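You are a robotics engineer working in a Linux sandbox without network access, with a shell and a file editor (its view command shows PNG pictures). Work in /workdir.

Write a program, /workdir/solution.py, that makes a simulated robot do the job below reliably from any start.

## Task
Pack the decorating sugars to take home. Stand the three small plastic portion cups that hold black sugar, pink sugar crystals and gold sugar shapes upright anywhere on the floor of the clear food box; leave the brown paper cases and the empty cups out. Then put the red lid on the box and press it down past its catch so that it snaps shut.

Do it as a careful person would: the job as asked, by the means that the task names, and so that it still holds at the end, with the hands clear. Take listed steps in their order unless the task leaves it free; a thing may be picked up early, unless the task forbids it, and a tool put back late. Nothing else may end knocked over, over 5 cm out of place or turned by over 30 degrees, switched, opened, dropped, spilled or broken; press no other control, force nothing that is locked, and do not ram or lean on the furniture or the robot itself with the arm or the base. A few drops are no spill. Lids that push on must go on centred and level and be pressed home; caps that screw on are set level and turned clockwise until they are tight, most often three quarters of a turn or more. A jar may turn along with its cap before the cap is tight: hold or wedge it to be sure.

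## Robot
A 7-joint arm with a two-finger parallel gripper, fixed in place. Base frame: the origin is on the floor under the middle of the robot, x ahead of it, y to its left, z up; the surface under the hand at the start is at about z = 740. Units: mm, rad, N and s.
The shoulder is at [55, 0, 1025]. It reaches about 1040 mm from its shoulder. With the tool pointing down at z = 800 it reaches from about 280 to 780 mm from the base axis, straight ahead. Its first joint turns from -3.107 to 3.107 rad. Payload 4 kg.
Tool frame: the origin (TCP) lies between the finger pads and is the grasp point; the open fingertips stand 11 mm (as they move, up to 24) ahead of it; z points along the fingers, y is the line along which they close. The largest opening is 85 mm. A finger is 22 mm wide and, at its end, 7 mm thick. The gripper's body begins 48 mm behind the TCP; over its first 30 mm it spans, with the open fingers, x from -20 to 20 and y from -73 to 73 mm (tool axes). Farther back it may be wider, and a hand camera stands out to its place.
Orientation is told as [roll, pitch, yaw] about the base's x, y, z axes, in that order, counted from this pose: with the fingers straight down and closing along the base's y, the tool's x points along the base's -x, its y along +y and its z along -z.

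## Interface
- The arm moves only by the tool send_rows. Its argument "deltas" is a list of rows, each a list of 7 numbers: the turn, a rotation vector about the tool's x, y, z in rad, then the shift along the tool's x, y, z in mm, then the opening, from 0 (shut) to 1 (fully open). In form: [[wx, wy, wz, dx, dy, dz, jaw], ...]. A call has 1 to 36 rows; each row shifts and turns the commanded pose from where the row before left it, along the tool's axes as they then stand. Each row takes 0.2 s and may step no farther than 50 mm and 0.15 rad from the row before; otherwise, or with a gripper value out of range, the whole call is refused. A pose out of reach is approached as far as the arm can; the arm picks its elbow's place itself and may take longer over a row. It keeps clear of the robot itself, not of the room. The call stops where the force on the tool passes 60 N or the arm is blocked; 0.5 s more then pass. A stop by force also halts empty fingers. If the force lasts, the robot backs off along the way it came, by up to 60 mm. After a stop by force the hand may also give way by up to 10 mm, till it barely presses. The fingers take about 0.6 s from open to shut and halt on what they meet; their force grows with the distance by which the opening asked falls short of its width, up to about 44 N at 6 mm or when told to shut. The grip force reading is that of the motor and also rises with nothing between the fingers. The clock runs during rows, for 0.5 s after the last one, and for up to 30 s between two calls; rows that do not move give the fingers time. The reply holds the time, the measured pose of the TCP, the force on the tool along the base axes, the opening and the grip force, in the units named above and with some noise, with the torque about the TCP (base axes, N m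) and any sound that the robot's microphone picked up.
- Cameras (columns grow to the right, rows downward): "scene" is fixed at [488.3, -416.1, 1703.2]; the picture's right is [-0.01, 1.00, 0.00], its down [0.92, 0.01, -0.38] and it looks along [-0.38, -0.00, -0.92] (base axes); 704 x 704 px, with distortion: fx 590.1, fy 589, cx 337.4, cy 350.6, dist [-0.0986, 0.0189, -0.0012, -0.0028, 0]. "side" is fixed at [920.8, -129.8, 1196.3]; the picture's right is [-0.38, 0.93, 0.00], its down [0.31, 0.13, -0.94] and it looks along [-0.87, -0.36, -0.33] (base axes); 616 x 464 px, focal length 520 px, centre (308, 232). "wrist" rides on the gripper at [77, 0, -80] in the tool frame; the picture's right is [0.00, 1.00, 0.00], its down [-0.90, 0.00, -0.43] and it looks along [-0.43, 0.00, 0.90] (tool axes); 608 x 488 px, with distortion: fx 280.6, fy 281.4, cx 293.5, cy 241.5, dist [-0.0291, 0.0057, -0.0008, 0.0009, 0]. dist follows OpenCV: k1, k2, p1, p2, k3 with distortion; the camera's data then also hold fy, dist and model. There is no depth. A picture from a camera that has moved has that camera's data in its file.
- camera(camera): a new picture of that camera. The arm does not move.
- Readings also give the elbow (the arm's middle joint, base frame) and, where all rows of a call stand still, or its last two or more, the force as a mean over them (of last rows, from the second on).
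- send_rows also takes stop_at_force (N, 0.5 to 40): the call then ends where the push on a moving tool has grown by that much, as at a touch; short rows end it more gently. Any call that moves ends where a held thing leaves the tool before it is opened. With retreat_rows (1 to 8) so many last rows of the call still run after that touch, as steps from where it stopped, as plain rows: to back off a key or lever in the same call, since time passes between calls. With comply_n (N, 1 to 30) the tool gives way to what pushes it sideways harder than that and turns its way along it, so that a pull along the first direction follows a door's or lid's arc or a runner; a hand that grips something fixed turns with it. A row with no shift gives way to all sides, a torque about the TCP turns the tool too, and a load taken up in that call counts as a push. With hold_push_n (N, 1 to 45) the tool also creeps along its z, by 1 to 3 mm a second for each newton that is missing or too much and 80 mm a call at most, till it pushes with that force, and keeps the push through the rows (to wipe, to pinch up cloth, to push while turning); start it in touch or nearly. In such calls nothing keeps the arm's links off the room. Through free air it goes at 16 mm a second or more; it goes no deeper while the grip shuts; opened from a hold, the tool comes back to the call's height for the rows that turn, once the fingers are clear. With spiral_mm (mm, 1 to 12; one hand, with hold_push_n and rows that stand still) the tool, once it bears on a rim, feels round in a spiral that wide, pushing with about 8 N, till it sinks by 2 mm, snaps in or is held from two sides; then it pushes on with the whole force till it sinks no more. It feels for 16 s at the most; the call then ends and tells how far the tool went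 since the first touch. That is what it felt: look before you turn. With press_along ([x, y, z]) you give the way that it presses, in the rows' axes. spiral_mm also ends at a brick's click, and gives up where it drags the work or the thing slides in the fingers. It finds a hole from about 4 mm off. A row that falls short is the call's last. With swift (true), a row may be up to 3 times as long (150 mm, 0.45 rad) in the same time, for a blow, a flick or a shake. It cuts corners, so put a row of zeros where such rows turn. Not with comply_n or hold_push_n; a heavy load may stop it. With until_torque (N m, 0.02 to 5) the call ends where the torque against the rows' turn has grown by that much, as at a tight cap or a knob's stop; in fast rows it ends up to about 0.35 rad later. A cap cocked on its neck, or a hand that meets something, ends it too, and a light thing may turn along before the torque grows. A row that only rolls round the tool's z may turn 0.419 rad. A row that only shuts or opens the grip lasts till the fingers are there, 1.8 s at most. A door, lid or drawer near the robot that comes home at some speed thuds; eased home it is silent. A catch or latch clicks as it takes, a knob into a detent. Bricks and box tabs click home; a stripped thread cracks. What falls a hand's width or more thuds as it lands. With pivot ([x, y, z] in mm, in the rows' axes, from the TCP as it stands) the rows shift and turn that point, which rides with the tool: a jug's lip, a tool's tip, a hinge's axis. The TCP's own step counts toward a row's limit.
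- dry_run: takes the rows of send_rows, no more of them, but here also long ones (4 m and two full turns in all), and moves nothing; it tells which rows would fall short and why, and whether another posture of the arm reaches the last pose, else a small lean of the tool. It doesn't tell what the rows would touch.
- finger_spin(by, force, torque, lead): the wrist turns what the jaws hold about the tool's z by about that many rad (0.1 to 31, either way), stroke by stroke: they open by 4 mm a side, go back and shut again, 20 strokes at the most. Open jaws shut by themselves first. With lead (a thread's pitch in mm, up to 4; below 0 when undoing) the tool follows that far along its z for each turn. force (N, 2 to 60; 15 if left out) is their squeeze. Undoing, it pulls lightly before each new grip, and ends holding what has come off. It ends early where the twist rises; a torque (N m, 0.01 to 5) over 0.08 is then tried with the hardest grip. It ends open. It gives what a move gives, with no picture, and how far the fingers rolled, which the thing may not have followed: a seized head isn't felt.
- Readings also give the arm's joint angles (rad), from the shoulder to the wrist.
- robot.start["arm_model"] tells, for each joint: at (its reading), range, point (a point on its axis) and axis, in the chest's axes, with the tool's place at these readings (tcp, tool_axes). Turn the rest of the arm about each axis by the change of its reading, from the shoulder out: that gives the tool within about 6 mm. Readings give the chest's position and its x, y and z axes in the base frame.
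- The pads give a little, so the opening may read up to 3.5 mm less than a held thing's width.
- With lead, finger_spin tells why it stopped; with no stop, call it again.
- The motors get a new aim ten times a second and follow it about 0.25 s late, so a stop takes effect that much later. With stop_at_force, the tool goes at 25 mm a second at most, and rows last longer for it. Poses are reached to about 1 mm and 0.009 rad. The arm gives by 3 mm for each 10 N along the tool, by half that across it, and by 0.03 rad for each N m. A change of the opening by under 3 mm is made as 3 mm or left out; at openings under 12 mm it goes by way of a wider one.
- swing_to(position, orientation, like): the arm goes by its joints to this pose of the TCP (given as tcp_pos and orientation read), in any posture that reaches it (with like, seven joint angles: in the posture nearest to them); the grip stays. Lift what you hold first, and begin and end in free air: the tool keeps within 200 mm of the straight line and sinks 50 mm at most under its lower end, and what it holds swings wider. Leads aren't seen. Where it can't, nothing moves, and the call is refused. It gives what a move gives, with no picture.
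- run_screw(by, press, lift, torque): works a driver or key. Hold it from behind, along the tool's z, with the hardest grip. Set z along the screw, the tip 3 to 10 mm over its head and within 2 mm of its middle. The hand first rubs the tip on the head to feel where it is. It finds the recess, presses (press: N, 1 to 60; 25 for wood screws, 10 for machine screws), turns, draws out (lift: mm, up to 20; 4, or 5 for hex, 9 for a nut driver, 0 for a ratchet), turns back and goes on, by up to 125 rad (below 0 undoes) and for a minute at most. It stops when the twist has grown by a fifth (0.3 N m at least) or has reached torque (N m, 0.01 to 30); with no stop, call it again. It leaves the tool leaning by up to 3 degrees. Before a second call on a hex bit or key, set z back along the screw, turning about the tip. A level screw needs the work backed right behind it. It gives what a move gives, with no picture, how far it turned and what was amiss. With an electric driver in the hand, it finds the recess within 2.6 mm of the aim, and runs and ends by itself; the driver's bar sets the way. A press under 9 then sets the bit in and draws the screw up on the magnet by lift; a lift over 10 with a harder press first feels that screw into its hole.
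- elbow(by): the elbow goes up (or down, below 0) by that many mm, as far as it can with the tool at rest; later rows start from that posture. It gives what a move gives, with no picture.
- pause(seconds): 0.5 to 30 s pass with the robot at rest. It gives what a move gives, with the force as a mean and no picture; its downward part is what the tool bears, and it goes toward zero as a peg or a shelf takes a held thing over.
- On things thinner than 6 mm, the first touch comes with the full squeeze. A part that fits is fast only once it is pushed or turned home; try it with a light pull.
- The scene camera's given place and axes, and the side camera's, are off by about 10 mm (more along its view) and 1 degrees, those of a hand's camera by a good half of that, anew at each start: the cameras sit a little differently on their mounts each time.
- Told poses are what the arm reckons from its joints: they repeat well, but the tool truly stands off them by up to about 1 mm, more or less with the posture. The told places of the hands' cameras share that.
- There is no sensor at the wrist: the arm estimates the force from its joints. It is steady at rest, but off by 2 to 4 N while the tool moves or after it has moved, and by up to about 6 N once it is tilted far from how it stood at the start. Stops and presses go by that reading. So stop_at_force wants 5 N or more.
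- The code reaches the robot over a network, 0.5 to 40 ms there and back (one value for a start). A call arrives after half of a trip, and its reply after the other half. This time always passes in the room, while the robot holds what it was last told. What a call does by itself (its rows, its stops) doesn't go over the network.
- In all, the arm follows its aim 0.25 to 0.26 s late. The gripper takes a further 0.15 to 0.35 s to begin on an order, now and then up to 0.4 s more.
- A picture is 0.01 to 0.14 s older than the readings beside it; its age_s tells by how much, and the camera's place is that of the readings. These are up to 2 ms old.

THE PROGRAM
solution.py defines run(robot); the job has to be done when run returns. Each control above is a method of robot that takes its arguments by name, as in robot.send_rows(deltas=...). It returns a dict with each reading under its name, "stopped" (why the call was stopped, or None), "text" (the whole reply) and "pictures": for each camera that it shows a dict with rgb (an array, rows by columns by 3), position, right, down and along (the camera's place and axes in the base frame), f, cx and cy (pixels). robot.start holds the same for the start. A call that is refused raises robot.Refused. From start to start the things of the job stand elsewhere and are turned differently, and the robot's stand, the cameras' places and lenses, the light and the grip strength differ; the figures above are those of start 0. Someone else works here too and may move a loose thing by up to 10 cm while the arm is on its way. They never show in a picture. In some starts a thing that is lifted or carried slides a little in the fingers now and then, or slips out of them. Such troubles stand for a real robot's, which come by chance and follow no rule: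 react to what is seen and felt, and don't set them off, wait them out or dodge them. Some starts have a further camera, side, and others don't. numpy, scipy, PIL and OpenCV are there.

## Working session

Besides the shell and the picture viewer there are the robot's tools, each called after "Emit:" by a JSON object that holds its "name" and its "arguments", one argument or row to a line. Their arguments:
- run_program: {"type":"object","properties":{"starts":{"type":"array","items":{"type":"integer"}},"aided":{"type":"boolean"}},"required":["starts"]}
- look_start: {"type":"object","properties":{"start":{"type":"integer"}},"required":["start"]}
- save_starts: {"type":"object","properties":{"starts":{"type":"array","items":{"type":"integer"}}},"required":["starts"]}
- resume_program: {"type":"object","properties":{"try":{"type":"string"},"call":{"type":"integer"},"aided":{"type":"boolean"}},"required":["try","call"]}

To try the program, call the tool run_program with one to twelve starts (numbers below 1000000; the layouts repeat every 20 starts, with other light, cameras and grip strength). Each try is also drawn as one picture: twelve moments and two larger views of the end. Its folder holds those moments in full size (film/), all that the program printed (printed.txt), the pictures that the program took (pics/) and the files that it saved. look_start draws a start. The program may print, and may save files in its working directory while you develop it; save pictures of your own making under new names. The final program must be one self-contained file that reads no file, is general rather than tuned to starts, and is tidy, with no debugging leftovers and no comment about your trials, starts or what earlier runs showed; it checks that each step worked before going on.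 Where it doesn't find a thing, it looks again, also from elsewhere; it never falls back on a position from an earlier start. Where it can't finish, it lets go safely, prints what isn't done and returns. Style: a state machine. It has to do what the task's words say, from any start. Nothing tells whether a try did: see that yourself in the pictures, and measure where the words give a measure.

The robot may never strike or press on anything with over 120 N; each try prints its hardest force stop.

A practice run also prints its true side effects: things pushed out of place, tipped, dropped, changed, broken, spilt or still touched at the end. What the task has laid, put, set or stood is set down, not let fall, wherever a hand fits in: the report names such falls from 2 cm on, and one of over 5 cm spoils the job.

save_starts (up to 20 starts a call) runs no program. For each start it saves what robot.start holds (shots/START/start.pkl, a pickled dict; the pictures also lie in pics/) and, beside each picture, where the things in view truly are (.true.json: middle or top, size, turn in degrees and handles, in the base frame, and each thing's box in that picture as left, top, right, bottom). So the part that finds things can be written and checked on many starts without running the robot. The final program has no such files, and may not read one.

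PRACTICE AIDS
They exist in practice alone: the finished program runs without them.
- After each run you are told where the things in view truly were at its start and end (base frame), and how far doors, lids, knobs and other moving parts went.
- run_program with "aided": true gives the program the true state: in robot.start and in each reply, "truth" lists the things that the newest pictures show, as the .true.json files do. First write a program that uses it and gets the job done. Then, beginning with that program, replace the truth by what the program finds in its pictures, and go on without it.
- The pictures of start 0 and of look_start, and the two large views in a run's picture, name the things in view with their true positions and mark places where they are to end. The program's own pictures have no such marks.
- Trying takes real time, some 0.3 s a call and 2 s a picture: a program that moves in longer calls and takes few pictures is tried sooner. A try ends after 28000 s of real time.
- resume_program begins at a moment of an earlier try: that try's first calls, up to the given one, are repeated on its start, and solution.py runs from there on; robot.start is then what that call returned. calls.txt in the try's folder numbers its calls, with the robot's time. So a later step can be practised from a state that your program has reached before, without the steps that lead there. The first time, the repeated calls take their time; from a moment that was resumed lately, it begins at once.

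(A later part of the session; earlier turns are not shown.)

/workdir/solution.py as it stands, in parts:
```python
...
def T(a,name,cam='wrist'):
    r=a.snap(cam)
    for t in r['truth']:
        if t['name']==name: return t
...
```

Emit:
{"name": "run_program", "arguments": {
  "starts": [8],
  "aided": true
}}

```text
start 8: the program ran to its end; ended at 65 s after 71 calls; force stops 0; side effects: none; picture: runs/006_start8/film.png
truly, at the start (base frame, mm): portion cup of black sugar middle [697.0, -17.0, 755.0], turned 90.0 degrees; box top [386.0, -34.0, 744.0], turned -177.0 degrees; portion cup of pink sugar crystals middle [725.0, 23.0, 755.0], turned 90.0 degrees; portion cup of gold sugar shapes middle [734.0, 67.0, 755.0], turned 90.0 degrees; take-home box middle [386.0, -34.0, 774.0], turned -177.0 degrees; baking case of rainbow sprinkles middle [624.0, 3.0, 755.0], turned 90.0 degrees; frog pattern card middle [655.0, -150.0, 740.0], its own corners [[725.0, -258.0, 740.0], [726.0, -42.0, 740.0], [586.0, -42.0, 740.0], [585.0, -258.0, 740.0]], 100% lying open; table sponge middle [537.0, -265.0, 756.0]; baking case of sugar pearls middle [662.0, 83.0, 755.0], turned 90.0 degrees; baking case of mixed sprinkles middle [812.0, -201.0, 755.0], turned 90.0 degrees; yellow icing dollop middle [822.0, 44.0, 749.0]; painted cake middle [867.0, -65.0, 760.0]; wiping cloth middle [592.0, 238.0, 741.0], its own corners [[676.0, 148.0, 742.0], [681.0, 317.0, 742.0], [513.0, 324.0, 741.0], [508.0, 155.0, 741.0]], 100% lying open; used wooden palette middle [858.0, -13.0, 742.0], turned 90.0 degrees; lid middle [380.0, 240.0, 758.0], turned 90.0 degrees
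truly, at the end (base frame, mm): portion cup of black sugar middle [697.0, -17.0, 755.0], turned 90.0 degrees; box top [383.0, -32.0, 744.0], turned -179.0 degrees; portion cup of pink sugar crystals middle [725.0, 23.0, 755.0], turned 90.0 degrees; portion cup of gold sugar shapes middle [734.0, 67.0, 755.0], turned 90.0 degrees; take-home box middle [383.0, -32.0, 774.0], turned -179.0 degrees; baking case of rainbow sprinkles middle [624.0, 3.0, 755.0], turned 90.0 degrees; lid middle [377.0, 221.0, 758.0], turned 84.0 degrees; table sponge middle [537.0, -265.0, 756.0]; frog pattern card middle [655.0, -150.0, 740.0], its own corners [[725.0, -258.0, 740.0], [726.0, -42.0, 740.0], [586.0, -42.0, 740.0], [585.0, -258.0, 740.0]], 100% lying open; baking case of sugar pearls middle [662.0, 83.0, 755.0], turned 90.0 degrees; wiping cloth middle [592.0, 238.0, 741.0], its own corners [[676.0, 148.0, 742.0], [681.0, 317.0, 742.0], [513.0, 324.0, 741.0], [508.0, 155.0, 741.0]], 100% lying open
02] 0.0 None
[389.1, -102.4, 840.2] [0.8, -0.6, 1.6] [-0.12, 0.12, 0.0] 0.0 None
    T lid [377.0, 221.0, 758.0] 84.0 0 [750.0, 767.0] [170.0, 150.0, 17.0]
[389.2, -102.4, 838.2] [0.9, -1.3, 1.9] [-0.03, 0.09, 0.03] 0.0 None
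[389.4, -102.3, 836.2] [1.1, -1.5, 1.4] [0.08, 0.1, 0.04] 0.0 None
    T lid [377.0, 221.0, 758.0] 84.0 0 [750.0, 767.0] [170.0, 150.0, 17.0]
[389.2, -102.4, 834.1] [0.9, -1.6, 1.3] [0.11, 0.16, -0.01] 0.0 None
[389.3, -102.3, 832.4] [1.1, -1.2, 1.1] [-0.01, 0.19, 0.0] 0.0 None
    T lid [377.0, 221.0, 758.0] 84.0 0 [750.0, 767.0] [170.0, 150.0, 17.0]
[389.5, -102.5, 831.5] [1.9, -0.9, 3.3] [-0.04, 0.27, 0.0] 0.0 None
[389.5, -102.4, 831.5] [0.1, -2.3, 8.3] [-0.07, 0.29, -0.02] 0.0 None
    T lid [377.0, 221.0, 758.0] 84.0 0 [750.0, 767.0] [170.0, 150.0, 17.0]
    T take-home box [386.0, -34.0, 774.0] -177.0 0 [740.0, 808.0] [162.0, 142.0, 68.0]
    T lid [377.0, 221.0, 758.0] 84.0 0 [750.0, 767.0] [170.0, 150.0, 17.0]
open t 40.4 p [ 389.5 -102.5  831.5] dp [-0.09 -0.09  3.5 ] dR [5.53 1.85 0.03] F [1.0, -1.3, -0.1] op 25.9 ff 0.1 stop None []
    T take-home box [383.0, -32.0, 774.0] -179.0 0 [740.0, 808.0] [162.0, 142.0, 68.0]
    T lid [377.0, 221.0, 758.0] 84.0 0 [750.0, 767.0] [170.0, 150.0, 17.0]
    T take-home box [383.0, -32.0, 774.0] -179.0 0 [740.0, 808.0] [162.0, 142.0, 68.0]
    T lid [377.0, 221.0, 758.0] 84.0 0 [750.0, 767.0] [170.0, 150.0, 17.0]
touch t 46.3 p [385.8 -33.2 821.3] dp [-0.2  0.8  1.3] dR [5.53 1.85 0.03] F [0.9, -0.2, 0.6] op 0.0 ff 24.4 stop None []
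[386.1, -33.2, 820.1] [0.6, -0.2, 0.4] [] None
[386.3, -33.2, 818.2] [0.2, -0.4, 1.3] [] None
[386.2, -33.2, 817.1] [0.6, -0.9, 1.2] [] None
[386.0, -33.4, 814.8] [0.8, -0.6, 1.0] [] None
[386.3, -33.1, 813.9] [1.3, -1.4, 0.6] [] None
[386.2, -33.1, 811.8] [1.0, -1.4, 1.0] [] None
[386.2, -33.1, 810.9] [1.2, -1.6, 0.5] [] None
[386.4, -33.1, 808.9] [1.2, -1.5, 0.3] [] None
[386.4, -33.2, 807.9] [1.3, -1.5, 0.5] [] None
[385.6, -33.4, 806.5] [1.5, -1.3, -0.2] [] None
[385.5, -33.1, 804.4] [1.3, -1.7, 0.0] [] None
[386.2, -32.9, 803.3] [0.9, -1.9, 0.0] [] None
[386.0, -32.9, 802.4] [1.4, -1.2, 0.1] [] None
[386.1, -32.9, 800.4] [1.0, -1.1, 0.1] [] None
[386.2, -33.1, 799.3] [1.3, -1.2, 0.3] [] None
[386.3, -33.1, 797.2] [1.1, -0.7, 0.7] [] None
    X ['mean force: [1.07, -0.71, 0.64]'] ['mean force']
    T take-home box [383.0, -32.0, 774.0] -179.0 0 [740.0, 808.0] [162.0, 142.0, 68.0]
    T lid [377.0, 221.0, 758.0] 84.0 0 [750.0, 767.0] [170.0, 150.0, 17.0]
```

```bash
cd /workdir && cat runs/006_start8/printed.txt | cut -c1-900 | sed 's/\[170.0, 150.0, 17.0\]//' | head -14
```

```text
{'stopped': None, 'text': 'would fall short: row 1, 2 (row 1: joint 4 at its end (1 is at the shoulder); short by 313.0 mm and 0.0 rad; no clear posture reaches the last pose from here)', 'would fall short': 'row 1, 2 (row 1: joint 4 at its end (1 is at the shoulder); short by 313.0 mm and 0.0 rad; no clear posture reaches the last pose from here)', 'truth': [{'name': 'portion cup of black sugar', 'centre': [697.0, -17.0, 755.0], 'size': [42.0, 41.0, 30.0], 'yaw': 90.0, 'tilt': 0, 'foot_top_z': [740.0, 770.0]}, {'name': 'box', 'top': [386.0, -34.0, 744.0], 'size': [130.0, 110.0], 'yaw': -177.0}, {'name': 'portion cup of pink sugar crystals', 'centre': [725.0, 23.0, 755.0], 'size': [42.0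, 41.0, 30.0], 'yaw': 90.0, 'tilt': 0, 'foot_top_z': [740.0, 770.0]}, {'name': 'portion cup of gold sugar shapes', 'centre': [734.0, 67.0, 755.0], 'size': [42.0, 41.0, 30.0], 'yaw': 90.0, 'tilt': 0, 'foot_
down t 11.1 p [448.3 240.4 788.1] dp [-0.7  0.4  0.9] dR [3.99 4.01 3.21] F [0.6, -1.8, -0.7] op 25.5 ff 0.0 stop None []
shut t 12.8 p [448.3 240.4 788.1] dp [-0.7  0.4  0.9] dR [3.99 4.01 3.21] F [0.7, -1.8, 0.3] op 11.9 ff 29.9 stop None []
up t 15.8 p [448.9 240.  871.2] dp [-0.1  0.   1.2] dR [5.99 4.01 3.22] F [1.4, -2.1, -2.3] op 11.9 ff 29.2 stop None []
    T lid [380.0, 240.0, 841.0] 90.0 0 [833.0, 850.0] 
over t 17.0 p [440.5 190.2 870.7] dp [0. 0. 0.] dR [0. 0. 0.] F [1.3, 0.0, -0.9] op 0.0 ff 24.4 stop stopped in row 4: the held thing left the tool; the commanded pose is now the measured one []
    T take-home box [386.0, -34.0, 774.0] -177.0 0 [740.0, 808.0] [162.0, 142.0, 68.0]
    T lid [377.0, 221.0, 760.0] 84.0 2 [748.0, 771.0] 
over t 21.2 p [ 389.1 -102.6  862.3] dp [-0.49 -0.19  0.3 ] dR [-1.95  0.43 -0.  ] F [1.9, 0.5, 0.0] op 0.0 ff 23.9 stop None []
    T take-home box [386.0, -34.0, 774.0] -177.0 0 [740.0, 808.0] [162.0, 142.0, 68.0]
    T lid [377.0, 221.0, 758.0] 84.0 0 [750.0, 767.0] 
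[389.1, -102.6, 856.0] [1.8, -0.7, 1.9] [-0.04, 0.19, -0.06] 0.0 None
    T lid [377.0, 221.0, 758.0] 84.0 0 [750.0, 767.0] 
[389.1, -102.4, 854.0] [1.1, -0.4, 1.8] [-0.04, 0.09, -0.1] 0.0 None
```

```bash
cd /workdir && cat > dev/motion.py <<'E'
import numpy as np, cv2, pickle
from scipy.spatial.transform import Rotation
np.set_printoptions(precision=2, suppress=True, linewidth=160)
DOWN = np.diag([-1.0, 1.0, -1.0])
PIVOT = np.array([60.0, 0.0])
def wrap(a): return (a + np.pi) % (2*np.pi) - np.pi
def rot(v): return Rotation.from_rotvec(v).as_matrix()
def Rz(a): return rot([0,0,a])
def tool_axes(yaw, tilt=0.): return Rz(yaw) @ rot([0,-tilt,0]) @ DOWN
def azimuth(p): return np.arctan2(p[1]-PIVOT[1], p[0]-PIVOT[0])
def twist_of(p,yaw): return wrap(yaw-azimuth(p)-np.pi)
class Arm:
    def __init__(s, robot):
        s.robot=robot; s.jaw=85.; s.log=[]; s.take(robot.start)
    def take(s,r):
        s.last=r; s.p=np.array(r['tcp_pos'],float); s.R=Rotation.from_euler('xyz', r['orientation']).as_matrix() @ DOWN
        s.yaw=np.arctan2(-s.R[0,1],s.R[1,1]); s.tilt=np.arctan2(s.R[:2,2]@[np.cos(s.yaw),np.sin(s.yaw)],-s.R[2,2])
        return r
    def send(s, rows, **kw):
        for i in range(0,len(rows),36):
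            r=s.take(s.robot.send_rows(deltas=[[float(x) for x in r] for r in rows[i:i+36]], **kw))
            if r['stopped']: break
        return r
    def go(s,p=None,yaw=None,tilt=None,jaw=None,speed=200,spin=.6,hold=0,**kw):
        p=s.p if p is None else np.array(p,float); yaw=s.yaw if yaw is None else yaw; tilt=s.tilt if tilt is None else tilt
        if jaw is not None: s.jaw=jaw
        q7=s.last['joint angles'][6]
        t0=q7+wrap(twist_of(s.p,s.yaw)-q7); t1=twist_of(p,yaw)
        if abs(wrap(t1-t0))<.3: t1=t0+wrap(t1-t0)
        A=np.array([azimuth(s.p),np.hypot(*(s.p[:2]-PIVOT)),s.p[2],t0,s.tilt]); B=np.array([azimuth(p),np.hypot(*(p[:2]-PIVOT)),p[2],t1,tilt])
        def at(u):
            az,r,z,tw,ti=A+u*(B-A)
            return np.array([PIVOT[0]+r*np.cos(az),PIVOT[1]+r*np.sin(az),z]),tool_axes(az+np.pi+tw,ti)
        d=B-A
        n=max(np.sqrt((d[0]*max(A[1],B[1]))**2+d[1]**2+d[2]**2)/speed,np.hypot(d[0]+d[3],d[4])/spin)/.2
        n=max(1,int(np.ceil(n)))
        w=np.minimum(np.minimum(np.arange(1,n+3),np.arange(n+2,0,-1)),3.) if n>1 else np.ones(1)
        P,R=s.p,s.R; rows=[]
        for u in np.cumsum(w)/w.sum():
            P2,R2=at(u); rows.append([*Rotation.from_matrix(R.T@R2).as_rotvec(),*(R.T@(P2-P)),s.jaw/85]); P,R=P2,R2
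        rows+=[[0]*6+[s.jaw/85]]*hold
        return s.send(rows,**kw)
    def fine(s,p,yaw=None,tilt=None,tol=.5,**kw):
        p=np.array(p,float); yaw=s.yaw if yaw is None else yaw; tilt=s.tilt if tilt is None else tilt
        for k in range(3):
            r=s.go(p,yaw,tilt,hold=1,**kw)
            if r['stopped'] or (np.linalg.norm(s.p-p)<tol and np.linalg.norm(Rotation.from_matrix(s.R.T@tool_axes(yaw,tilt)).as_rotvec())<.005): break
        return r
    def grip(s,w,n=2):
        s.jaw=w; return s.send([[0]*6+[w/85]]*n)
    def shift(s,d,n=1,hold=0,**kw):
        return s.send([[0,0,0,*(s.R.T@np.array(d,float)/n),s.jaw/85]]*n+[[0]*6+[s.jaw/85]]*hold,**kw)
    def show(s,tag=''):
        r=s.last
        print(tag,'t',r['clock'],'p',s.p,'rpy',r['orientation'],'F',r['force'],'op',r['opening'],'ff',r['finger_force'],(r['stopped'] or '')[:50], snd(r))
    def snap(s,cam='wrist',tag=''):
        r=s.robot.camera(camera=cam); s.log.append((tag,cam,r,s.last)); return r
    def save(s,name='log.pkl'):
        pickle.dump(s.log,open(name,'wb'))
KNOWN=('stopped', 'text', 'clock', 'tcp_pos', 'orientation', 'force', 'moment', 'opening', 'finger_force', 'joint angles', 'elbow', "joints allow a turn about the tool's z of", 'chest position', 'chest axes', 'truth', 'pictures','mean force')
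def snd(r): return [(k,r[k]) for k in r if k not in KNOWN] or ''
def truth(r,*names):
    for t in r['truth']:
        if t['name'] in names: print('    T',t['name'],t.get('centre'),t.get('yaw'),t.get('tilt'),t.get('foot_top_z'))
def find(r,name):
    for t in r['truth']:
        if name in t['name']: return t
E
cat > dev/e6.py <<'E'
def run(robot):
    a=Arm(robot); S=robot.start
    pk=find(S,'pink sugar'); b=find(S,'take-home')
    ly=np.radians(pk['yaw']); lc=np.array(pk['centre'])+Rz(ly-np.pi/2)@[-345,217,0]; lc[2]=0
    by=np.radians(b['yaw']); bc=np.array(b['centre']); bc[2]=0
    best=None
    for s1 in (0,np.pi):
        for s2 in (0,np.pi):
            g1=lc+Rz(ly+s1)@[79,0,0]; g2=bc+Rz(by+s2)@[79,0,0]
            for f in (np.pi/2,-np.pi/2):
                y1=ly+s1+f; y2=by+s2+f
                sc=max(abs(twist_of(g1,y1)),abs(twist_of(g2,y2)))+10*(min(np.hypot(*(g1[:2]-PIVOT)),np.hypot(*(g2[:2]-PIVOT)))<250)
                if best is None or sc<best[0]: best=(sc,g1,y1,g2,y2)
    _,g1,y1,g2,y2=best
    Z=lambda z:np.array([0,0,z])
    a.go(g1+Z(950),y1,0,jaw=26)
    for k in range(3):
        a.fine(g1+Z(797),y1,0)
        a.shift([0,0,-14],10,stop_at_force=5); a.show('down')
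        a.grip(0); a.show('shut')
        a.go(g1+Z(865),speed=40); a.show('up')
        if a.last['opening']>3:
            a.go(g2+Z(865),y2,0,speed=80,spin=.3); a.show('over')
        if a.last['opening']>3: break
        a.go(a.p+Z(80),jaw=26)
        t=find(a.snap(),'lid'); print('lost',t['centre'],t['yaw'],t['tilt'])
        return
    a.fine(g2+Z(858),y2,0); truth(a.snap(),'lid','take-home box')
    a.shift([0,0,-30],20,stop_at_force=5); a.show('seat');truth(a.snap(),'lid','take-home box');a.snap('side')
    a.grip(26); a.go(a.p+Z(70)); truth(a.snap(),'lid','take-home box');a.snap('side')
    a.go(bc+Z(860),jaw=0)
    a.shift([0,0,-40],20,stop_at_force=5); a.show('touch')
    for k in range(14):
        r=a.shift([0,0,-1.5],1,2); print(a.p[2],r['force'][2],snd(r),end='; ')
        if r['force'][2]>45 or r['stopped']: break
    print()
    a.go(bc+Z(900),jaw=85); truth(a.snap(),'lid','take-home box');a.snap('side')
    a.save()
E
cat dev/motion.py dev/e6.py > solution.py
```

```text
(no output)
```

Emit:
{"name": "run_program", "arguments": {
  "starts": [8,1,7],
  "aided": true
}}

```text
start 8: the program ran to its end; ended at 48 s after 34 calls; force stops 0; side effects: none; picture: runs/007_start8/film.png
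truly, at the start (base frame, mm): portion cup of black sugar middle [697.0, -17.0, 755.0], turned 90.0 degrees; box top [386.0, -34.0, 744.0], turned -177.0 degrees; portion cup of pink sugar crystals middle [725.0, 23.0, 755.0], turned 90.0 degrees; portion cup of gold sugar shapes middle [734.0, 67.0, 755.0], turned 90.0 degrees; take-home box middle [386.0, -34.0, 774.0], turned -177.0 degrees; baking case of rainbow sprinkles middle [624.0, 3.0, 755.0], turned 90.0 degrees; frog pattern card middle [655.0, -150.0, 740.0], its own corners [[725.0, -258.0, 740.0], [726.0, -42.0, 740.0], [586.0, -42.0, 740.0], [585.0, -258.0, 740.0]], 100% lying open; table sponge middle [537.0, -265.0, 756.0]; baking case of sugar pearls middle [662.0, 83.0, 755.0], turned 90.0 degrees; baking case of mixed sprinkles middle [812.0, -201.0, 755.0], turned 90.0 degrees; yellow icing dollop middle [822.0, 44.0, 749.0]; painted cake middle [867.0, -65.0, 760.0]; wiping cloth middle [592.0, 238.0, 741.0], its own corners [[676.0, 148.0, 742.0], [681.0, 317.0, 742.0], [513.0, 324.0, 741.0], [508.0, 155.0, 741.0]], 100% lying open; used wooden palette middle [858.0, -13.0, 742.0], turned 90.0 degrees; lid middle [380.0, 240.0, 758.0], turned 90.0 degrees
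truly, at the end (base frame, mm): portion cup of black sugar middle [697.0, -17.0, 755.0], turned 90.0 degrees; portion cup of pink sugar crystals middle [725.0, 23.0, 755.0], turned 90.0 degrees; portion cup of gold sugar shapes middle [734.0, 67.0, 755.0], turned 90.0 degrees; take-home box middle [383.0, -35.0, 774.0], turned -177.0 degrees; lid middle [383.0, -34.0, 808.0], turned 3.0 degrees; baking case of rainbow sprinkles middle [624.0, 3.0, 755.0], turned 90.0 degrees; table sponge middle [537.0, -265.0, 756.0]; frog pattern card middle [655.0, -150.0, 740.0], its own corners [[725.0, -258.0, 740.0], [726.0, -42.0, 740.0], [586.0, -42.0, 740.0], [585.0, -258.0, 740.0]], 100% lying open; baking case of sugar pearls middle [662.0, 83.0, 755.0], turned 90.0 degrees; wiping cloth middle [592.0, 238.0, 741.0], its own corners [[676.0, 148.0, 742.0], [681.0, 317.0, 742.0], [513.0, 324.0, 741.0], [508.0, 155.0, 741.0]], 100% lying open
down t 12.7 p [380.4 161.1 786.7] rpy [0.0, 0.0, -3.142] F [0.6, -2.1, 2.0] op 25.9 ff 0.0 stopped in row 10: the force on the tool changed b [('stopped in row 10', "the force on the tool changed by as much as was asked; the commanded pose now lies on the row's line, as far along as the tool got")]
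shut t 14.2 p [380.6 161.2 787.5] rpy [0.0, 0.0, -3.142] F [0.2, -1.9, 4.3] op 11.9 ff 29.8  
up t 17.1 p [379.7 160.7 864.9] rpy [0.002, 0.0, -3.142] F [0.9, -1.7, -2.2] op 11.9 ff 30.1  
over t 23.3 p [306.3 -38.1 864.3] rpy [0.0, -0.003, 1.622] F [1.6, -0.4, -0.2] op 11.9 ff 28.9  
    T take-home box [384.0, -35.0, 774.0] -177.0 0 [740.0, 808.0]
    T lid [385.0, -33.0, 822.0] 3.0 4 [808.0, 837.0]
seat t 25.7 p [307.2 -37.9 855.2] rpy [0.0, -0.002, 1.623] F [0.8, -2.1, 2.4] op 11.9 ff 29.5 stopped in row 5: the force on the tool changed by [('stopped in row 5', "the force on the tool changed by as much as was asked; the commanded pose now lies on the row's line, as far along as the tool got")]
    T take-home box [383.0, -35.0, 774.0] -177.0 0 [740.0, 808.0]
    T lid [385.0, -33.0, 820.0] 3.0 4 [805.0, 835.0]
    T take-home box [383.0, -35.0, 774.0] -177.0 0 [740.0, 808.0]
    T lid [385.0, -33.0, 814.0] 3.0 5 [795.0, 833.0]
touch t 32.7 p [385.8 -34.2 843.5] rpy [-0.001, -0.002, 1.623] F [0.6, -0.2, 1.9] op 0.0 ff 23.8 stopped in row 10: the force on the tool changed b [('stopped in row 10', "the force on the tool changed by as much as was asked; the commanded pose now lies on the row's line, as far along as the tool got")]
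843.2 5.7 ; 843.1 8.6 ; 843.0 11.5 ; 843.0 16.6 ; 842.9 19.6 ; 842.9 22.0 ; 842.8 27.3 ; 842.8 29.9 ; 842.7 35.0 ; 842.7 37.8 ; 842.6 42.8 ; 842.6 45.6 ; 
    T take-home box [383.0, -35.0, 774.0] -177.0 0 [740.0, 808.0]
    T lid [383.0, -34.0, 808.0] 3.0 0 [799.0, 816.0]

start 1: the program ran to its end; ended at 49 s after 35 calls; force stops 0; side effects: none; picture: runs/007_start1/film.png
truly, at the start (base frame, mm): portion cup of black sugar middle [647.0, -67.0, 755.0], turned 90.0 degrees; box top [327.0, -37.0, 744.0], turned -49.0 degrees; portion cup of pink sugar crystals middle [675.0, -27.0, 755.0], turned 90.0 degrees; portion cup of gold sugar shapes middle [674.0, 182.0, 755.0], turned -172.0 degrees; take-home box middle [327.0, -37.0, 774.0], turned -49.0 degrees; table sponge middle [487.0, -315.0, 756.0]; frog pattern card middle [605.0, -200.0, 740.0], its own corners [[675.0, -308.0, 740.0], [676.0, -92.0, 740.0], [536.0, -92.0, 740.0], [535.0, -308.0, 740.0]], 100% lying open
truly, at the end (base frame, mm): portion cup of black sugar middle [647.0, -67.0, 755.0], turned 90.0 degrees; portion cup of pink sugar crystals middle [675.0, -27.0, 755.0], turned 90.0 degrees; portion cup of gold sugar shapes middle [674.0, 182.0, 755.0], turned -172.0 degrees; take-home box middle [328.0, -37.0, 774.0], turned -49.0 degrees; lid middle [328.0, -37.0, 806.0], turned 131.0 degrees; baking case of rainbow sprinkles middle [574.0, -47.0, 755.0], turned 90.0 degrees; baking case of sugar pearls middle [612.0, 33.0, 755.0], turned 90.0 degrees; wiping cloth middle [542.0, 188.0, 741.0], its own corners [[626.0, 98.0, 742.0], [631.0, 267.0, 742.0], [463.0, 274.0, 741.0], [458.0, 105.0, 741.0]], 100% lying open; table sponge middle [487.0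, -315.0, 756.0]; frog pattern card middle [605.0, -200.0, 740.0], its own corners [[675.0, -308.0, 740.0], [676.0, -92.0, 740.0], [536.0, -92.0, 740.0], [535.0, -308.0, 740.0]], 100% lying open
down t 12.6 p [329.7 110.8 786.9] rpy [0.0, 0.0, -3.138] F [-0.6, 1.5, 1.1] op 25.6 ff 0.0 stopped in row 10: the force on the tool changed b [('stopped in row 10', "the force on the tool changed by as much as was asked; the commanded pose now lies on the row's line, as far along as the tool got")]
shut t 14.1 p [329.7 111.  787.5] rpy [0.0, 0.002, -3.138] F [-0.8, 1.4, 1.4] op 12.0 ff 39.6  
up t 17.0 p [329.6 110.5 864.2] rpy [0.002, 0.0, -3.138] F [-1.2, 0.6, -1.2] op 12.0 ff 39.9  
over t 20.9 p [379.  -96.8 864.4] rpy [-0.007, -0.002, -2.426] F [-1.3, 0.4, -0.3] op 12.0 ff 39.6  
    T take-home box [327.0, -37.0, 774.0] -49.0 0 [740.0, 808.0]
    T lid [328.0, -36.0, 830.0] 131.0 0 [821.0, 839.0]
seat t 27.7 p [379.2 -97.1 836.5] rpy [-0.004, -0.002, -2.426] F [-1.6, -0.1, 1.1] op 12.0 ff 39.5 stopped in row 17: the force on the tool changed b [('stopped in row 17', "the force on the tool changed by as much as was asked; the commanded pose now lies on the row's line, as far along as the tool got")]
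    T take-home box [328.0, -37.0, 774.0] -49.0 0 [740.0, 808.0]
    T lid [328.0, -37.0, 808.0] 131.0 0 [799.0, 817.0]
    T take-home box [328.0, -37.0, 774.0] -49.0 0 [740.0, 808.0]
    T lid [328.0, -37.0, 808.0] 131.0 0 [799.0, 816.0]
touch t 35.3 p [327.4 -37.2 836. ] rpy [-0.002, -0.002, -2.428] F [-1.5, 0.3, 0.9] op 0.0 ff 29.8 stopped in row 14: the force on the tool changed b [('stopped in row 14', "the force on the tool changed by as much as was asked; the commanded pose now lies on the row's line, as far along as the tool got")]
835.9 3.1 ; 835.7 9.3 ; 835.6 12.5 ; 835.5 18.1 ; 835.3 21.4 ; 835.2 24.4 ; 834.3 27.6 [('heard', 'snap')]; 834.3 30.4 ; 834.2 36.3 ; 834.2 39.5 ; 834.2 45.2 ; 
    T take-home box [328.0, -37.0, 774.0] -49.0 0 [740.0, 808.0]
    T lid [328.0, -37.0, 806.0] 131.0 0 [798.0, 815.0]

start 7: the program ran to its end; ended at 52 s after 36 calls; force stops 0; side effects: none; picture: runs/007_start7/film.png
truly, at the start (base frame, mm): portion cup of black sugar middle [603.0, -155.0, 755.0], turned -104.0 degrees; box top [433.0, -93.0, 744.0], turned 174.0 degrees; portion cup of pink sugar crystals middle [775.0, -27.0, 755.0], turned 90.0 degrees; portion cup of gold sugar shapes middle [823.0, 49.0, 755.0], turned 93.0 degrees; take-home box middle [433.0, -93.0, 774.0], turned 174.0 degrees; lid middle [430.0, 190.0, 758.0], turned 90.0 degrees; teaspoon middle [430.0, 535.0, 747.0], turned -180.0 degrees; teaspoon middle [412.0, 571.0, 747.0], turned 178.0 degrees; wiping cloth middle [642.0, 188.0, 741.0], its own corners [[726.0, 98.0, 742.0], [731.0, 267.0, 742.0], [563.0, 274.0, 741.0], [558.0, 105.0, 741.0]], 100% lying open; teaspoon middle [434.0, 607.0, 747.0], turned 176.0 degrees
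truly, at the end (base frame, mm): portion cup of black sugar middle [603.0, -155.0, 755.0], turned -104.0 degrees; portion cup of pink sugar crystals middle [775.0, -27.0, 755.0], turned 90.0 degrees; portion cup of gold sugar shapes middle [823.0, 49.0, 755.0], turned 93.0 degrees; take-home box middle [433.0, -93.0, 774.0], turned 173.0 degrees; lid middle [433.0, -93.0, 806.0], turned -7.0 degrees; baking case of rainbow sprinkles middle [674.0, -47.0, 755.0], turned 90.0 degrees; table sponge middle [587.0, -315.0, 756.0]; frog pattern card middle [705.0, -200.0, 740.0], its own corners [[775.0, -308.0, 740.0], [776.0, -92.0, 740.0], [636.0, -92.0, 740.0], [635.0, -308.0, 740.0]], 100% lying open; baking case of sugar pearls middle [712.0, 33.0, 755.0], turned 90.0 degrees; wiping cloth middle [642.0, 188.0, 741.0], its own corners [[726.0, 98.0, 742.0], [731.0, 267.0, 742.0], [563.0, 274.0, 741.0], [558.0, 105.0, 741.0]], 100% lying open
down t 12.6 p [430.6 111.5 786.2] rpy [-0.003, 0.0, 3.138] F [0.7, -2.9, 1.0] op 25.5 ff 0.0 stopped in row 10: the force on the tool changed b [('stopped in row 10', "the force on the tool changed by as much as was asked; the commanded pose now lies on the row's line, as far along as the tool got")]
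shut t 14.0 p [430.8 111.4 786.9] rpy [-0.005, 0.002, 3.138] F [0.7, -2.3, 1.9] op 11.9 ff 22.8  
up t 16.9 p [429.9 111.2 864.5] rpy [-0.003, 0.002, 3.138] F [0.6, -2.7, -0.8] op 11.9 ff 23.1  
over t 23.4 p [354.3 -84.1 864.9] rpy [0.0, 0.005, 1.468] F [1.8, 0.2, -0.8] op 11.9 ff 22.6  
    T take-home box [433.0, -93.0, 774.0] 174.0 0 [740.0, 808.0]
    T lid [433.0, -92.0, 829.0] -6.0 0 [820.0, 838.0]
seat t 28.0 p [354.5 -84.7 844.7] rpy [-0.002, 0.0, 1.47] F [0.5, -1.8, 1.1] op 11.9 ff 23.2 stopped in row 11: the force on the tool changed b [('stopped in row 11', "the force on the tool changed by as much as was asked; the commanded pose now lies on the row's line, as far along as the tool got")]
    T take-home box [433.0, -93.0, 774.0] 174.0 0 [740.0, 808.0]
    T lid [433.0, -92.0, 816.0] -6.0 0 [808.0, 824.0]
    T take-home box [433.0, -93.0, 774.0] 174.0 0 [740.0, 808.0]
    T lid [433.0, -93.0, 808.0] -7.0 0 [799.0, 816.0]
touch t 35.6 p [432.5 -93.2 835.6] rpy [0.004, 0.002, 1.47] F [-0.4, -1.0, 1.1] op 0.0 ff 13.2 stopped in row 14: the force on the tool changed b [('stopped in row 14', "the force on the tool changed by as much as was asked; the commanded pose now lies on the row's line, as far along as the tool got")]
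835.5 3.1 ; 835.4 8.2 ; 835.3 10.6 ; 835.2 15.4 ; 835.1 18.0 ; 835.0 20.6 ; 834.9 25.0 ; 834.9 27.3 ; 834.8 32.3 ; 834.8 34.7 ; 834.0 37.9 [('heard', 'snap')]; 834.0 40.1 ; 834.0 45.2 ; 
    T take-home box [433.0, -93.0, 774.0] 173.0 0 [740.0, 808.0]
    T lid [433.0, -93.0, 806.0] -7.0 0 [798.0, 815.0]
```

```bash
cd /workdir && cat > dev/e7.py <<'E'
def run(robot):
    a=Arm(robot); S=robot.start
    g=find(S,'gold sugar'); c=np.array(g['centre']); c[2]=0
    Z=lambda z:np.array([0,0,z])
    yaw=azimuth(c)+np.pi
    W={674:[42,39],675:[42,39,36],823:[42,39,36,33,30],707:[0]}[int(c[0])]
    a.go(c+Z(900),yaw,0,jaw=54)
    a.fine(c+Z(820),yaw,0); a.snap()
    a.fine(c+Z(778),yaw,0,speed=40); a.show('down'); a.snap(); a.snap('side')
    for w in W:
        a.grip(w,4); a.show(str(w)); truth(a.snap(),g['name'])
    a.go(c+Z(830),speed=40); a.show('up'); truth(a.snap(),g['name']); a.snap('side')
    a.go(c+Z(830)+[-60,0,0],speed=150); a.show('up'); truth(a.snap(),g['name'])
    a.go(c+Z(830),speed=150); a.show('up'); truth(a.snap(),g['name'])
    a.fine(c+Z(778.5),yaw,0,speed=40); a.show('down');truth(a.snap(),g['name'])
    a.grip(54,3); a.go(c+Z(830),speed=60); truth(a.snap(),g['name'])
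    a.save()
E
sed -i 's/823:\[42,39,36,33,30\]/741:[42,39,36,33,30]/' dev/e7.py
cat dev/motion.py dev/e7.py > solution.py
```

```text
(no output)
```

Emit:
{"name": "run_program", "arguments": {
  "starts": [1,3,13],
  "aided": true
}}

```text
start 1: the program ran to its end; ended at 30 s after 26 calls; force stops 0; side effects: cup gold broken; picture: runs/008_start1/film.png
truly, at the start (base frame, mm): portion cup of black sugar middle [647.0, -67.0, 755.0], turned 90.0 degrees; box top [327.0, -37.0, 744.0], turned -49.0 degrees; portion cup of pink sugar crystals middle [675.0, -27.0, 755.0], turned 90.0 degrees; portion cup of gold sugar shapes middle [674.0, 182.0, 755.0], turned -172.0 degrees; take-home box middle [327.0, -37.0, 774.0], turned -49.0 degrees; table sponge middle [487.0, -315.0, 756.0]; frog pattern card middle [605.0, -200.0, 740.0], its own corners [[675.0, -308.0, 740.0], [676.0, -92.0, 740.0], [536.0, -92.0, 740.0], [535.0, -308.0, 740.0]], 100% lying open
truly, at the end (base frame, mm): portion cup of black sugar middle [647.0, -67.0, 755.0], turned 90.0 degrees; box top [327.0, -37.0, 744.0], turned -49.0 degrees; portion cup of pink sugar crystals middle [675.0, -27.0, 755.0], turned 90.0 degrees; portion cup of gold sugar shapes middle [674.0, 182.0, 755.0], turned -171.0 degrees; take-home box middle [327.0, -37.0, 774.0], turned -49.0 degrees; wiping cloth middle [542.0, 188.0, 741.0], its own corners [[626.0, 98.0, 742.0], [631.0, 267.0, 742.0], [463.0, 274.0, 741.0], [458.0, 105.0, 741.0]], 100% lying open; flat paint brush middle [823.0, 154.0, 744.0], turned -168.0 degrees; paper towel middle [827.0, 172.0, 740.0], its own corners [[946.0, 123.0, 740.0], [919.0, 261.0, 740.0], [708.0, 220.0, 740.0], [735.0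, 83.0, 740.0]], 100% lying open; baking case of sugar pearls middle [612.0, 33.0, 755.0], turned 90.0 degrees; pan of teal food paint middle [684.0, 350.0, 747.0], turned 78.0 degrees; dark icing spatula middle [827.0, 135.0, 748.0], turned -167.0 degrees; pink icing dollop middle [810.0, 32.0, 749.0]; yellow icing dollop middle [772.0, -6.0, 749.0]; green icing dollop middle [853.0, 40.0, 747.0]; round iced biscuit middle [838.0, 366.0, 745.0], turned 90.0 degrees; baking case of rainbow sprinkles middle [574.0, -47.0, 755.0], turned 90.0 degrees
down t 14.5 p [673.5 181.6 777.8] rpy [-0.002, -0.002, -2.852] F [-0.2, -0.6, 0.1] op 54.3 ff 0.1  
42 t 16.3 p [673.5 181.6 777.8] rpy [-0.002, -0.002, -2.852] F [-0.4, -0.5, 0.1] op 42.4 ff 0.1  
    T portion cup of gold sugar shapes [674.0, 182.0, 755.0] -172.0 0 [740.0, 770.0]
39 t 18.2 p [673.4 181.7 777.6] rpy [-0.002, -0.002, -2.852] F [0.2, -0.5, 0.3] op 39.6 ff 0.1 stopped in row 4: the held thing left the tool; th [('heard', 'crack'), ('stopped in row 4', 'the held thing left the tool; the commanded pose is now the measured one')]
    T portion cup of gold sugar shapes [674.0, 182.0, 755.0] -171.0 0 [740.0, 770.0]
up t 20.5 p [674.2 181.6 830. ] rpy [-0.002, -0.002, -2.852] F [-1.0, 1.3, -0.3] op 39.6 ff 0.1  
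    T portion cup of gold sugar shapes [674.0, 182.0, 755.0] -171.0 0 [740.0, 770.0]
up t 22.1 p [614.6 182.1 830.6] rpy [-0.002, 0.0, -2.852] F [0.0, 0.8, -0.6] op 39.6 ff 0.1  
    T portion cup of gold sugar shapes [674.0, 182.0, 755.0] -171.0 0 [740.0, 770.0]
up t 23.5 p [673.1 182.6 829.3] rpy [0.007, -0.005, -2.852] F [-0.9, 0.8, 0.0] op 39.6 ff 0.0  
    T portion cup of gold sugar shapes [674.0, 182.0, 755.0] -171.0 0 [740.0, 770.0]
down t 26.1 p [674.  181.9 778.5] rpy [-0.001, -0.003, -2.852] F [-0.2, 0.6, 0.3] op 39.6 ff 0.0  
    T portion cup of gold sugar shapes [674.0, 182.0, 755.0] -171.0 0 [740.0, 770.0]
    T portion cup of gold sugar shapes [674.0, 182.0, 755.0] -171.0 0 [740.0, 770.0]

start 3: the program ran to its end; ended at 32 s after 30 calls; force stops 0; side effects: none; picture: runs/008_start3/film.png
truly, at the start (base frame, mm): portion cup of black sugar middle [647.0, -67.0, 755.0], turned 90.0 degrees; box top [320.0, -162.0, 744.0], turned 26.0 degrees; portion cup of pink sugar crystals middle [675.0, -27.0, 755.0], turned 90.0 degrees; portion cup of gold sugar shapes middle [675.0, 141.0, 755.0], turned 5.0 degrees; take-home box middle [320.0, -162.0, 774.0], turned 26.0 degrees; table sponge middle [487.0, -315.0, 756.0]; frog pattern card middle [605.0, -200.0, 740.0], its own corners [[675.0, -308.0, 740.0], [676.0, -92.0, 740.0], [536.0, -92.0, 740.0], [535.0, -308.0, 740.0]], 100% lying open
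truly, at the end (base frame, mm): portion cup of black sugar middle [647.0, -67.0, 755.0], turned 90.0 degrees; box top [320.0, -162.0, 744.0], turned 26.0 degrees; portion cup of pink sugar crystals middle [675.0, -27.0, 755.0], turned 90.0 degrees; portion cup of gold sugar shapes middle [676.0, 140.0, 755.0], turned 5.0 degrees; take-home box middle [320.0, -162.0, 774.0], turned 26.0 degrees; baking case of sugar pearls middle [612.0, 33.0, 755.0], turned 90.0 degrees; wiping cloth middle [542.0, 188.0, 741.0], its own corners [[626.0, 98.0, 742.0], [631.0, 267.0, 742.0], [463.0, 274.0, 741.0], [458.0, 105.0, 741.0]], 100% lying open; flat paint brush middle [823.0, 154.0, 744.0], turned -168.0 degrees; paper towel middle [827.0, 172.0, 740.0], its own corners [[946.0, 123.0, 740.0], [919.0, 261.0, 740.0], [708.0, 220.0, 740.0], [735.0, 83.0, 740.0]], 100% lying open; pink icing dollop middle [810.0, 32.0, 749.0]; yellow icing dollop middle [772.0, -6.0, 749.0]; dark icing spatula middle [827.0, 135.0, 748.0], turned -167.0 degrees; green icing dollop middle [853.0, 40.0, 747.0]; pan of teal food paint middle [684.0, 350.0, 747.0], turned 78.0 degrees; baking case of rainbow sprinkles middle [574.0, -47.0, 755.0], turned 90.0 degrees; purple icing dollop middle [887.0, 19.0, 749.0]
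down t 14.4 p [675.4 141.4 777.5] rpy [0.0, 0.0, -2.918] F [0.3, -0.8, 0.2] op 54.3 ff 0.1  
42 t 16.2 p [675.4 141.4 777.5] rpy [0.0, 0.0, -2.918] F [0.3, -0.9, 0.3] op 42.4 ff 0.1  
    T portion cup of gold sugar shapes [675.0, 142.0, 755.0] 5.0 0 [740.0, 770.0]
39 t 17.5 p [675.4 141.4 777.7] rpy [0.0, 0.0, -2.918] F [0.3, -0.8, 0.6] op 40.9 ff 2.4  
    T portion cup of gold sugar shapes [675.0, 142.0, 755.0] 5.0 0 [740.0, 770.0]
36 t 19.1 p [675.4 141.4 777.9] rpy [0.0, 0.0, -2.918] F [0.3, -0.8, 0.8] op 39.5 ff 8.2  
    T portion cup of gold sugar shapes [675.0, 142.0, 755.0] 5.0 0 [740.0, 770.0]
up t 21.4 p [674.6 141.4 829.7] rpy [0.0, 0.0, -2.918] F [0.4, -2.3, -1.5] op 39.5 ff 7.5  
    T portion cup of gold sugar shapes [674.0, 142.0, 806.0] 5.0 0 [792.0, 821.0]
up t 22.8 p [615.  140.  829.5] rpy [0.0, 0.001, -2.92] F [-0.6, -0.6, 0.0] op 39.5 ff 7.4  
    T portion cup of gold sugar shapes [615.0, 141.0, 807.0] 5.0 0 [792.0, 821.0]
up t 24.4 p [674.9 141.4 829.5] rpy [0.0, -0.002, -2.918] F [0.7, -1.4, -0.7] op 39.5 ff 8.1  
    T portion cup of gold sugar shapes [674.0, 142.0, 806.0] 5.0 0 [791.0, 821.0]
down t 28.7 p [674.7 140.6 779.1] rpy [0.0, -0.003, -2.918] F [1.0, -0.9, -0.7] op 39.5 ff 8.0  
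    T portion cup of gold sugar shapes [674.0, 141.0, 756.0] 5.0 0 [741.0, 771.0]
    T portion cup of gold sugar shapes [676.0, 140.0, 755.0] 5.0 0 [740.0, 770.0]

start 13: the program ran to its end; ended at 30 s after 26 calls; force stops 0; side effects: cup gold broken; picture: runs/008_start13/film.png
truly, at the start (base frame, mm): portion cup of black sugar middle [697.0, -67.0, 755.0], turned 90.0 degrees; box top [403.0, -54.0, 744.0], turned 149.0 degrees; portion cup of pink sugar crystals middle [725.0, -28.0, 755.0], turned 90.0 degrees; portion cup of gold sugar shapes middle [707.0, 163.0, 755.0], turned 103.0 degrees; take-home box middle [403.0, -54.0, 774.0], turned 149.0 degrees; lid middle [380.0, 190.0, 758.0], turned 90.0 degrees; teaspoon middle [380.0, 535.0, 747.0], turned -180.0 degrees; teaspoon middle [362.0, 571.0, 747.0], turned 178.0 degrees; teaspoon middle [384.0, 607.0, 747.0], turned 176.0 degrees; wiping cloth middle [592.0, 187.0, 741.0], its own corners [[676.0, 98.0, 742.0], [681.0, 267.0, 742.0], [513.0, 274.0, 741.0], [508.0, 105.0, 741.0]], 100% lying open
truly, at the end (base frame, mm): portion cup of black sugar middle [697.0, -67.0, 755.0], turned 90.0 degrees; box top [403.0, -54.0, 744.0], turned 149.0 degrees; portion cup of pink sugar crystals middle [725.0, -28.0, 755.0], turned 90.0 degrees; portion cup of gold sugar shapes middle [707.0, 162.0, 755.0], turned 103.0 degrees; take-home box middle [403.0, -54.0, 774.0], turned 149.0 degrees; wiping cloth middle [592.0, 187.0, 741.0], its own corners [[676.0, 98.0, 742.0], [681.0, 267.0, 742.0], [513.0, 274.0, 741.0], [508.0, 105.0, 741.0]], 100% lying open; baking case of sugar pearls middle [662.0, 33.0, 755.0], turned 90.0 degrees; flat paint brush middle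 [873.0, 154.0, 744.0], turned -168.0 degrees; paper towel middle [877.0, 171.0, 740.0], its own corners [[996.0, 123.0, 740.0], [970.0, 261.0, 740.0], [758.0, 220.0, 740.0], [785.0, 82.0, 740.0]], 100% lying open; pan of teal food paint middle [734.0, 350.0, 747.0], turned 78.0 degrees; pink icing dollop middle [860.0, 32.0, 749.0]; yellow icing dollop middle [822.0, -7.0, 749.0]; dark icing spatula middle [877.0, 135.0, 748.0], turned -167.0 degrees; baking case of rainbow sprinkles middle [624.0, -47.0, 755.0], turned 90.0 degrees; green icing dollop middle [904.0, 40.0, 747.0]; round iced biscuit middle [888.0, 366.0, 745.0], turned 90.0 degrees
down t 13.6 p [707.2 163.1 777.6] rpy [-0.004, 0.006, -2.89] F [0.0, -0.3, -1.7] op 54.4 ff 0.1  
0 t 15.9 p [707.1 163.6 779.5] rpy [-0.005, 0.006, -2.89] F [-0.8, 0.3, 2.1] op 26.9 ff 25.1  [('heard', 'crack')]
    T portion cup of gold sugar shapes [707.0, 163.0, 755.0] 103.0 0 [740.0, 770.0]
up t 18.3 p [707.1 162.9 828.8] rpy [0.002, 0.003, -2.89] F [-1.1, 0.0, -0.8] op 24.3 ff 24.3  
    T portion cup of gold sugar shapes [707.0, 162.0, 804.0] 103.0 0 [789.0, 819.0]
up t 19.9 p [646.6 163.3 829.9] rpy [0.002, 0.003, -2.89] F [-0.1, -0.3, 0.0] op 24.3 ff 24.3  
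    T portion cup of gold sugar shapes [647.0, 163.0, 805.0] 103.0 0 [790.0, 820.0]
up t 21.5 p [706.8 162.3 829.5] rpy [0.002, 0.002, -2.89] F [-1.3, 0.6, -1.7] op 24.3 ff 24.1  
    T portion cup of gold sugar shapes [707.0, 162.0, 805.0] 103.0 0 [789.0, 820.0]
down t 25.9 p [707.6 162.7 779.7] rpy [-0.003, -0.002, -2.889] F [-0.7, 0.1, 4.3] op 24.3 ff 24.2  
    T portion cup of gold sugar shapes [707.0, 162.0, 755.0] 103.0 0 [740.0, 770.0]
    T portion cup of gold sugar shapes [707.0, 162.0, 755.0] 103.0 0 [740.0, 770.0]
```

```bash
cd /workdir && cat > dev/e8.py <<'E'
def run(robot):
    a=Arm(robot); S=robot.start
    cups=[find(S,n) for n in ('gold sugar','black sugar','pink sugar')]
    P=[np.array(t['centre']) for t in cups]
    k=0 if np.linalg.norm(P[0]-P[2])>np.linalg.norm(P[1]-P[2]) else 1
    g=cups[k]; c=P[k].copy(); c[2]=0
    Z=lambda z:np.array([0,0,z])
    yaw=azimuth(c)+np.pi
    a.go(c+Z(900),yaw,0,jaw=0); a.grip(0); print('strength',a.last['finger_force'], 'rel yaw',np.degrees(wrap(yaw-np.radians(g['yaw']))))
    a.grip(54)
    a.fine(c+Z(820),yaw,0)
    a.fine(c+Z(778),yaw,0,speed=40)
    for w in np.arange(41.5,32,-.5):
        a.grip(w+6.2,2); r0=a.grip(w+3.1,2); r=a.grip(w,3)
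        print(f"({w}: {r0['opening']}/{r0['finger_force']} {r['opening']}/{r['finger_force']} {r.get('heard','')}{r0.get('heard','')})",end=' ')
        if 'heard' in r or 'heard' in r0: break
    a.grip(54,3); a.go(c+Z(830),speed=60)
    a.go(a.p+Z(250))
E
cat dev/motion.py dev/e8.py > solution.py
```

```text
(no output)
```

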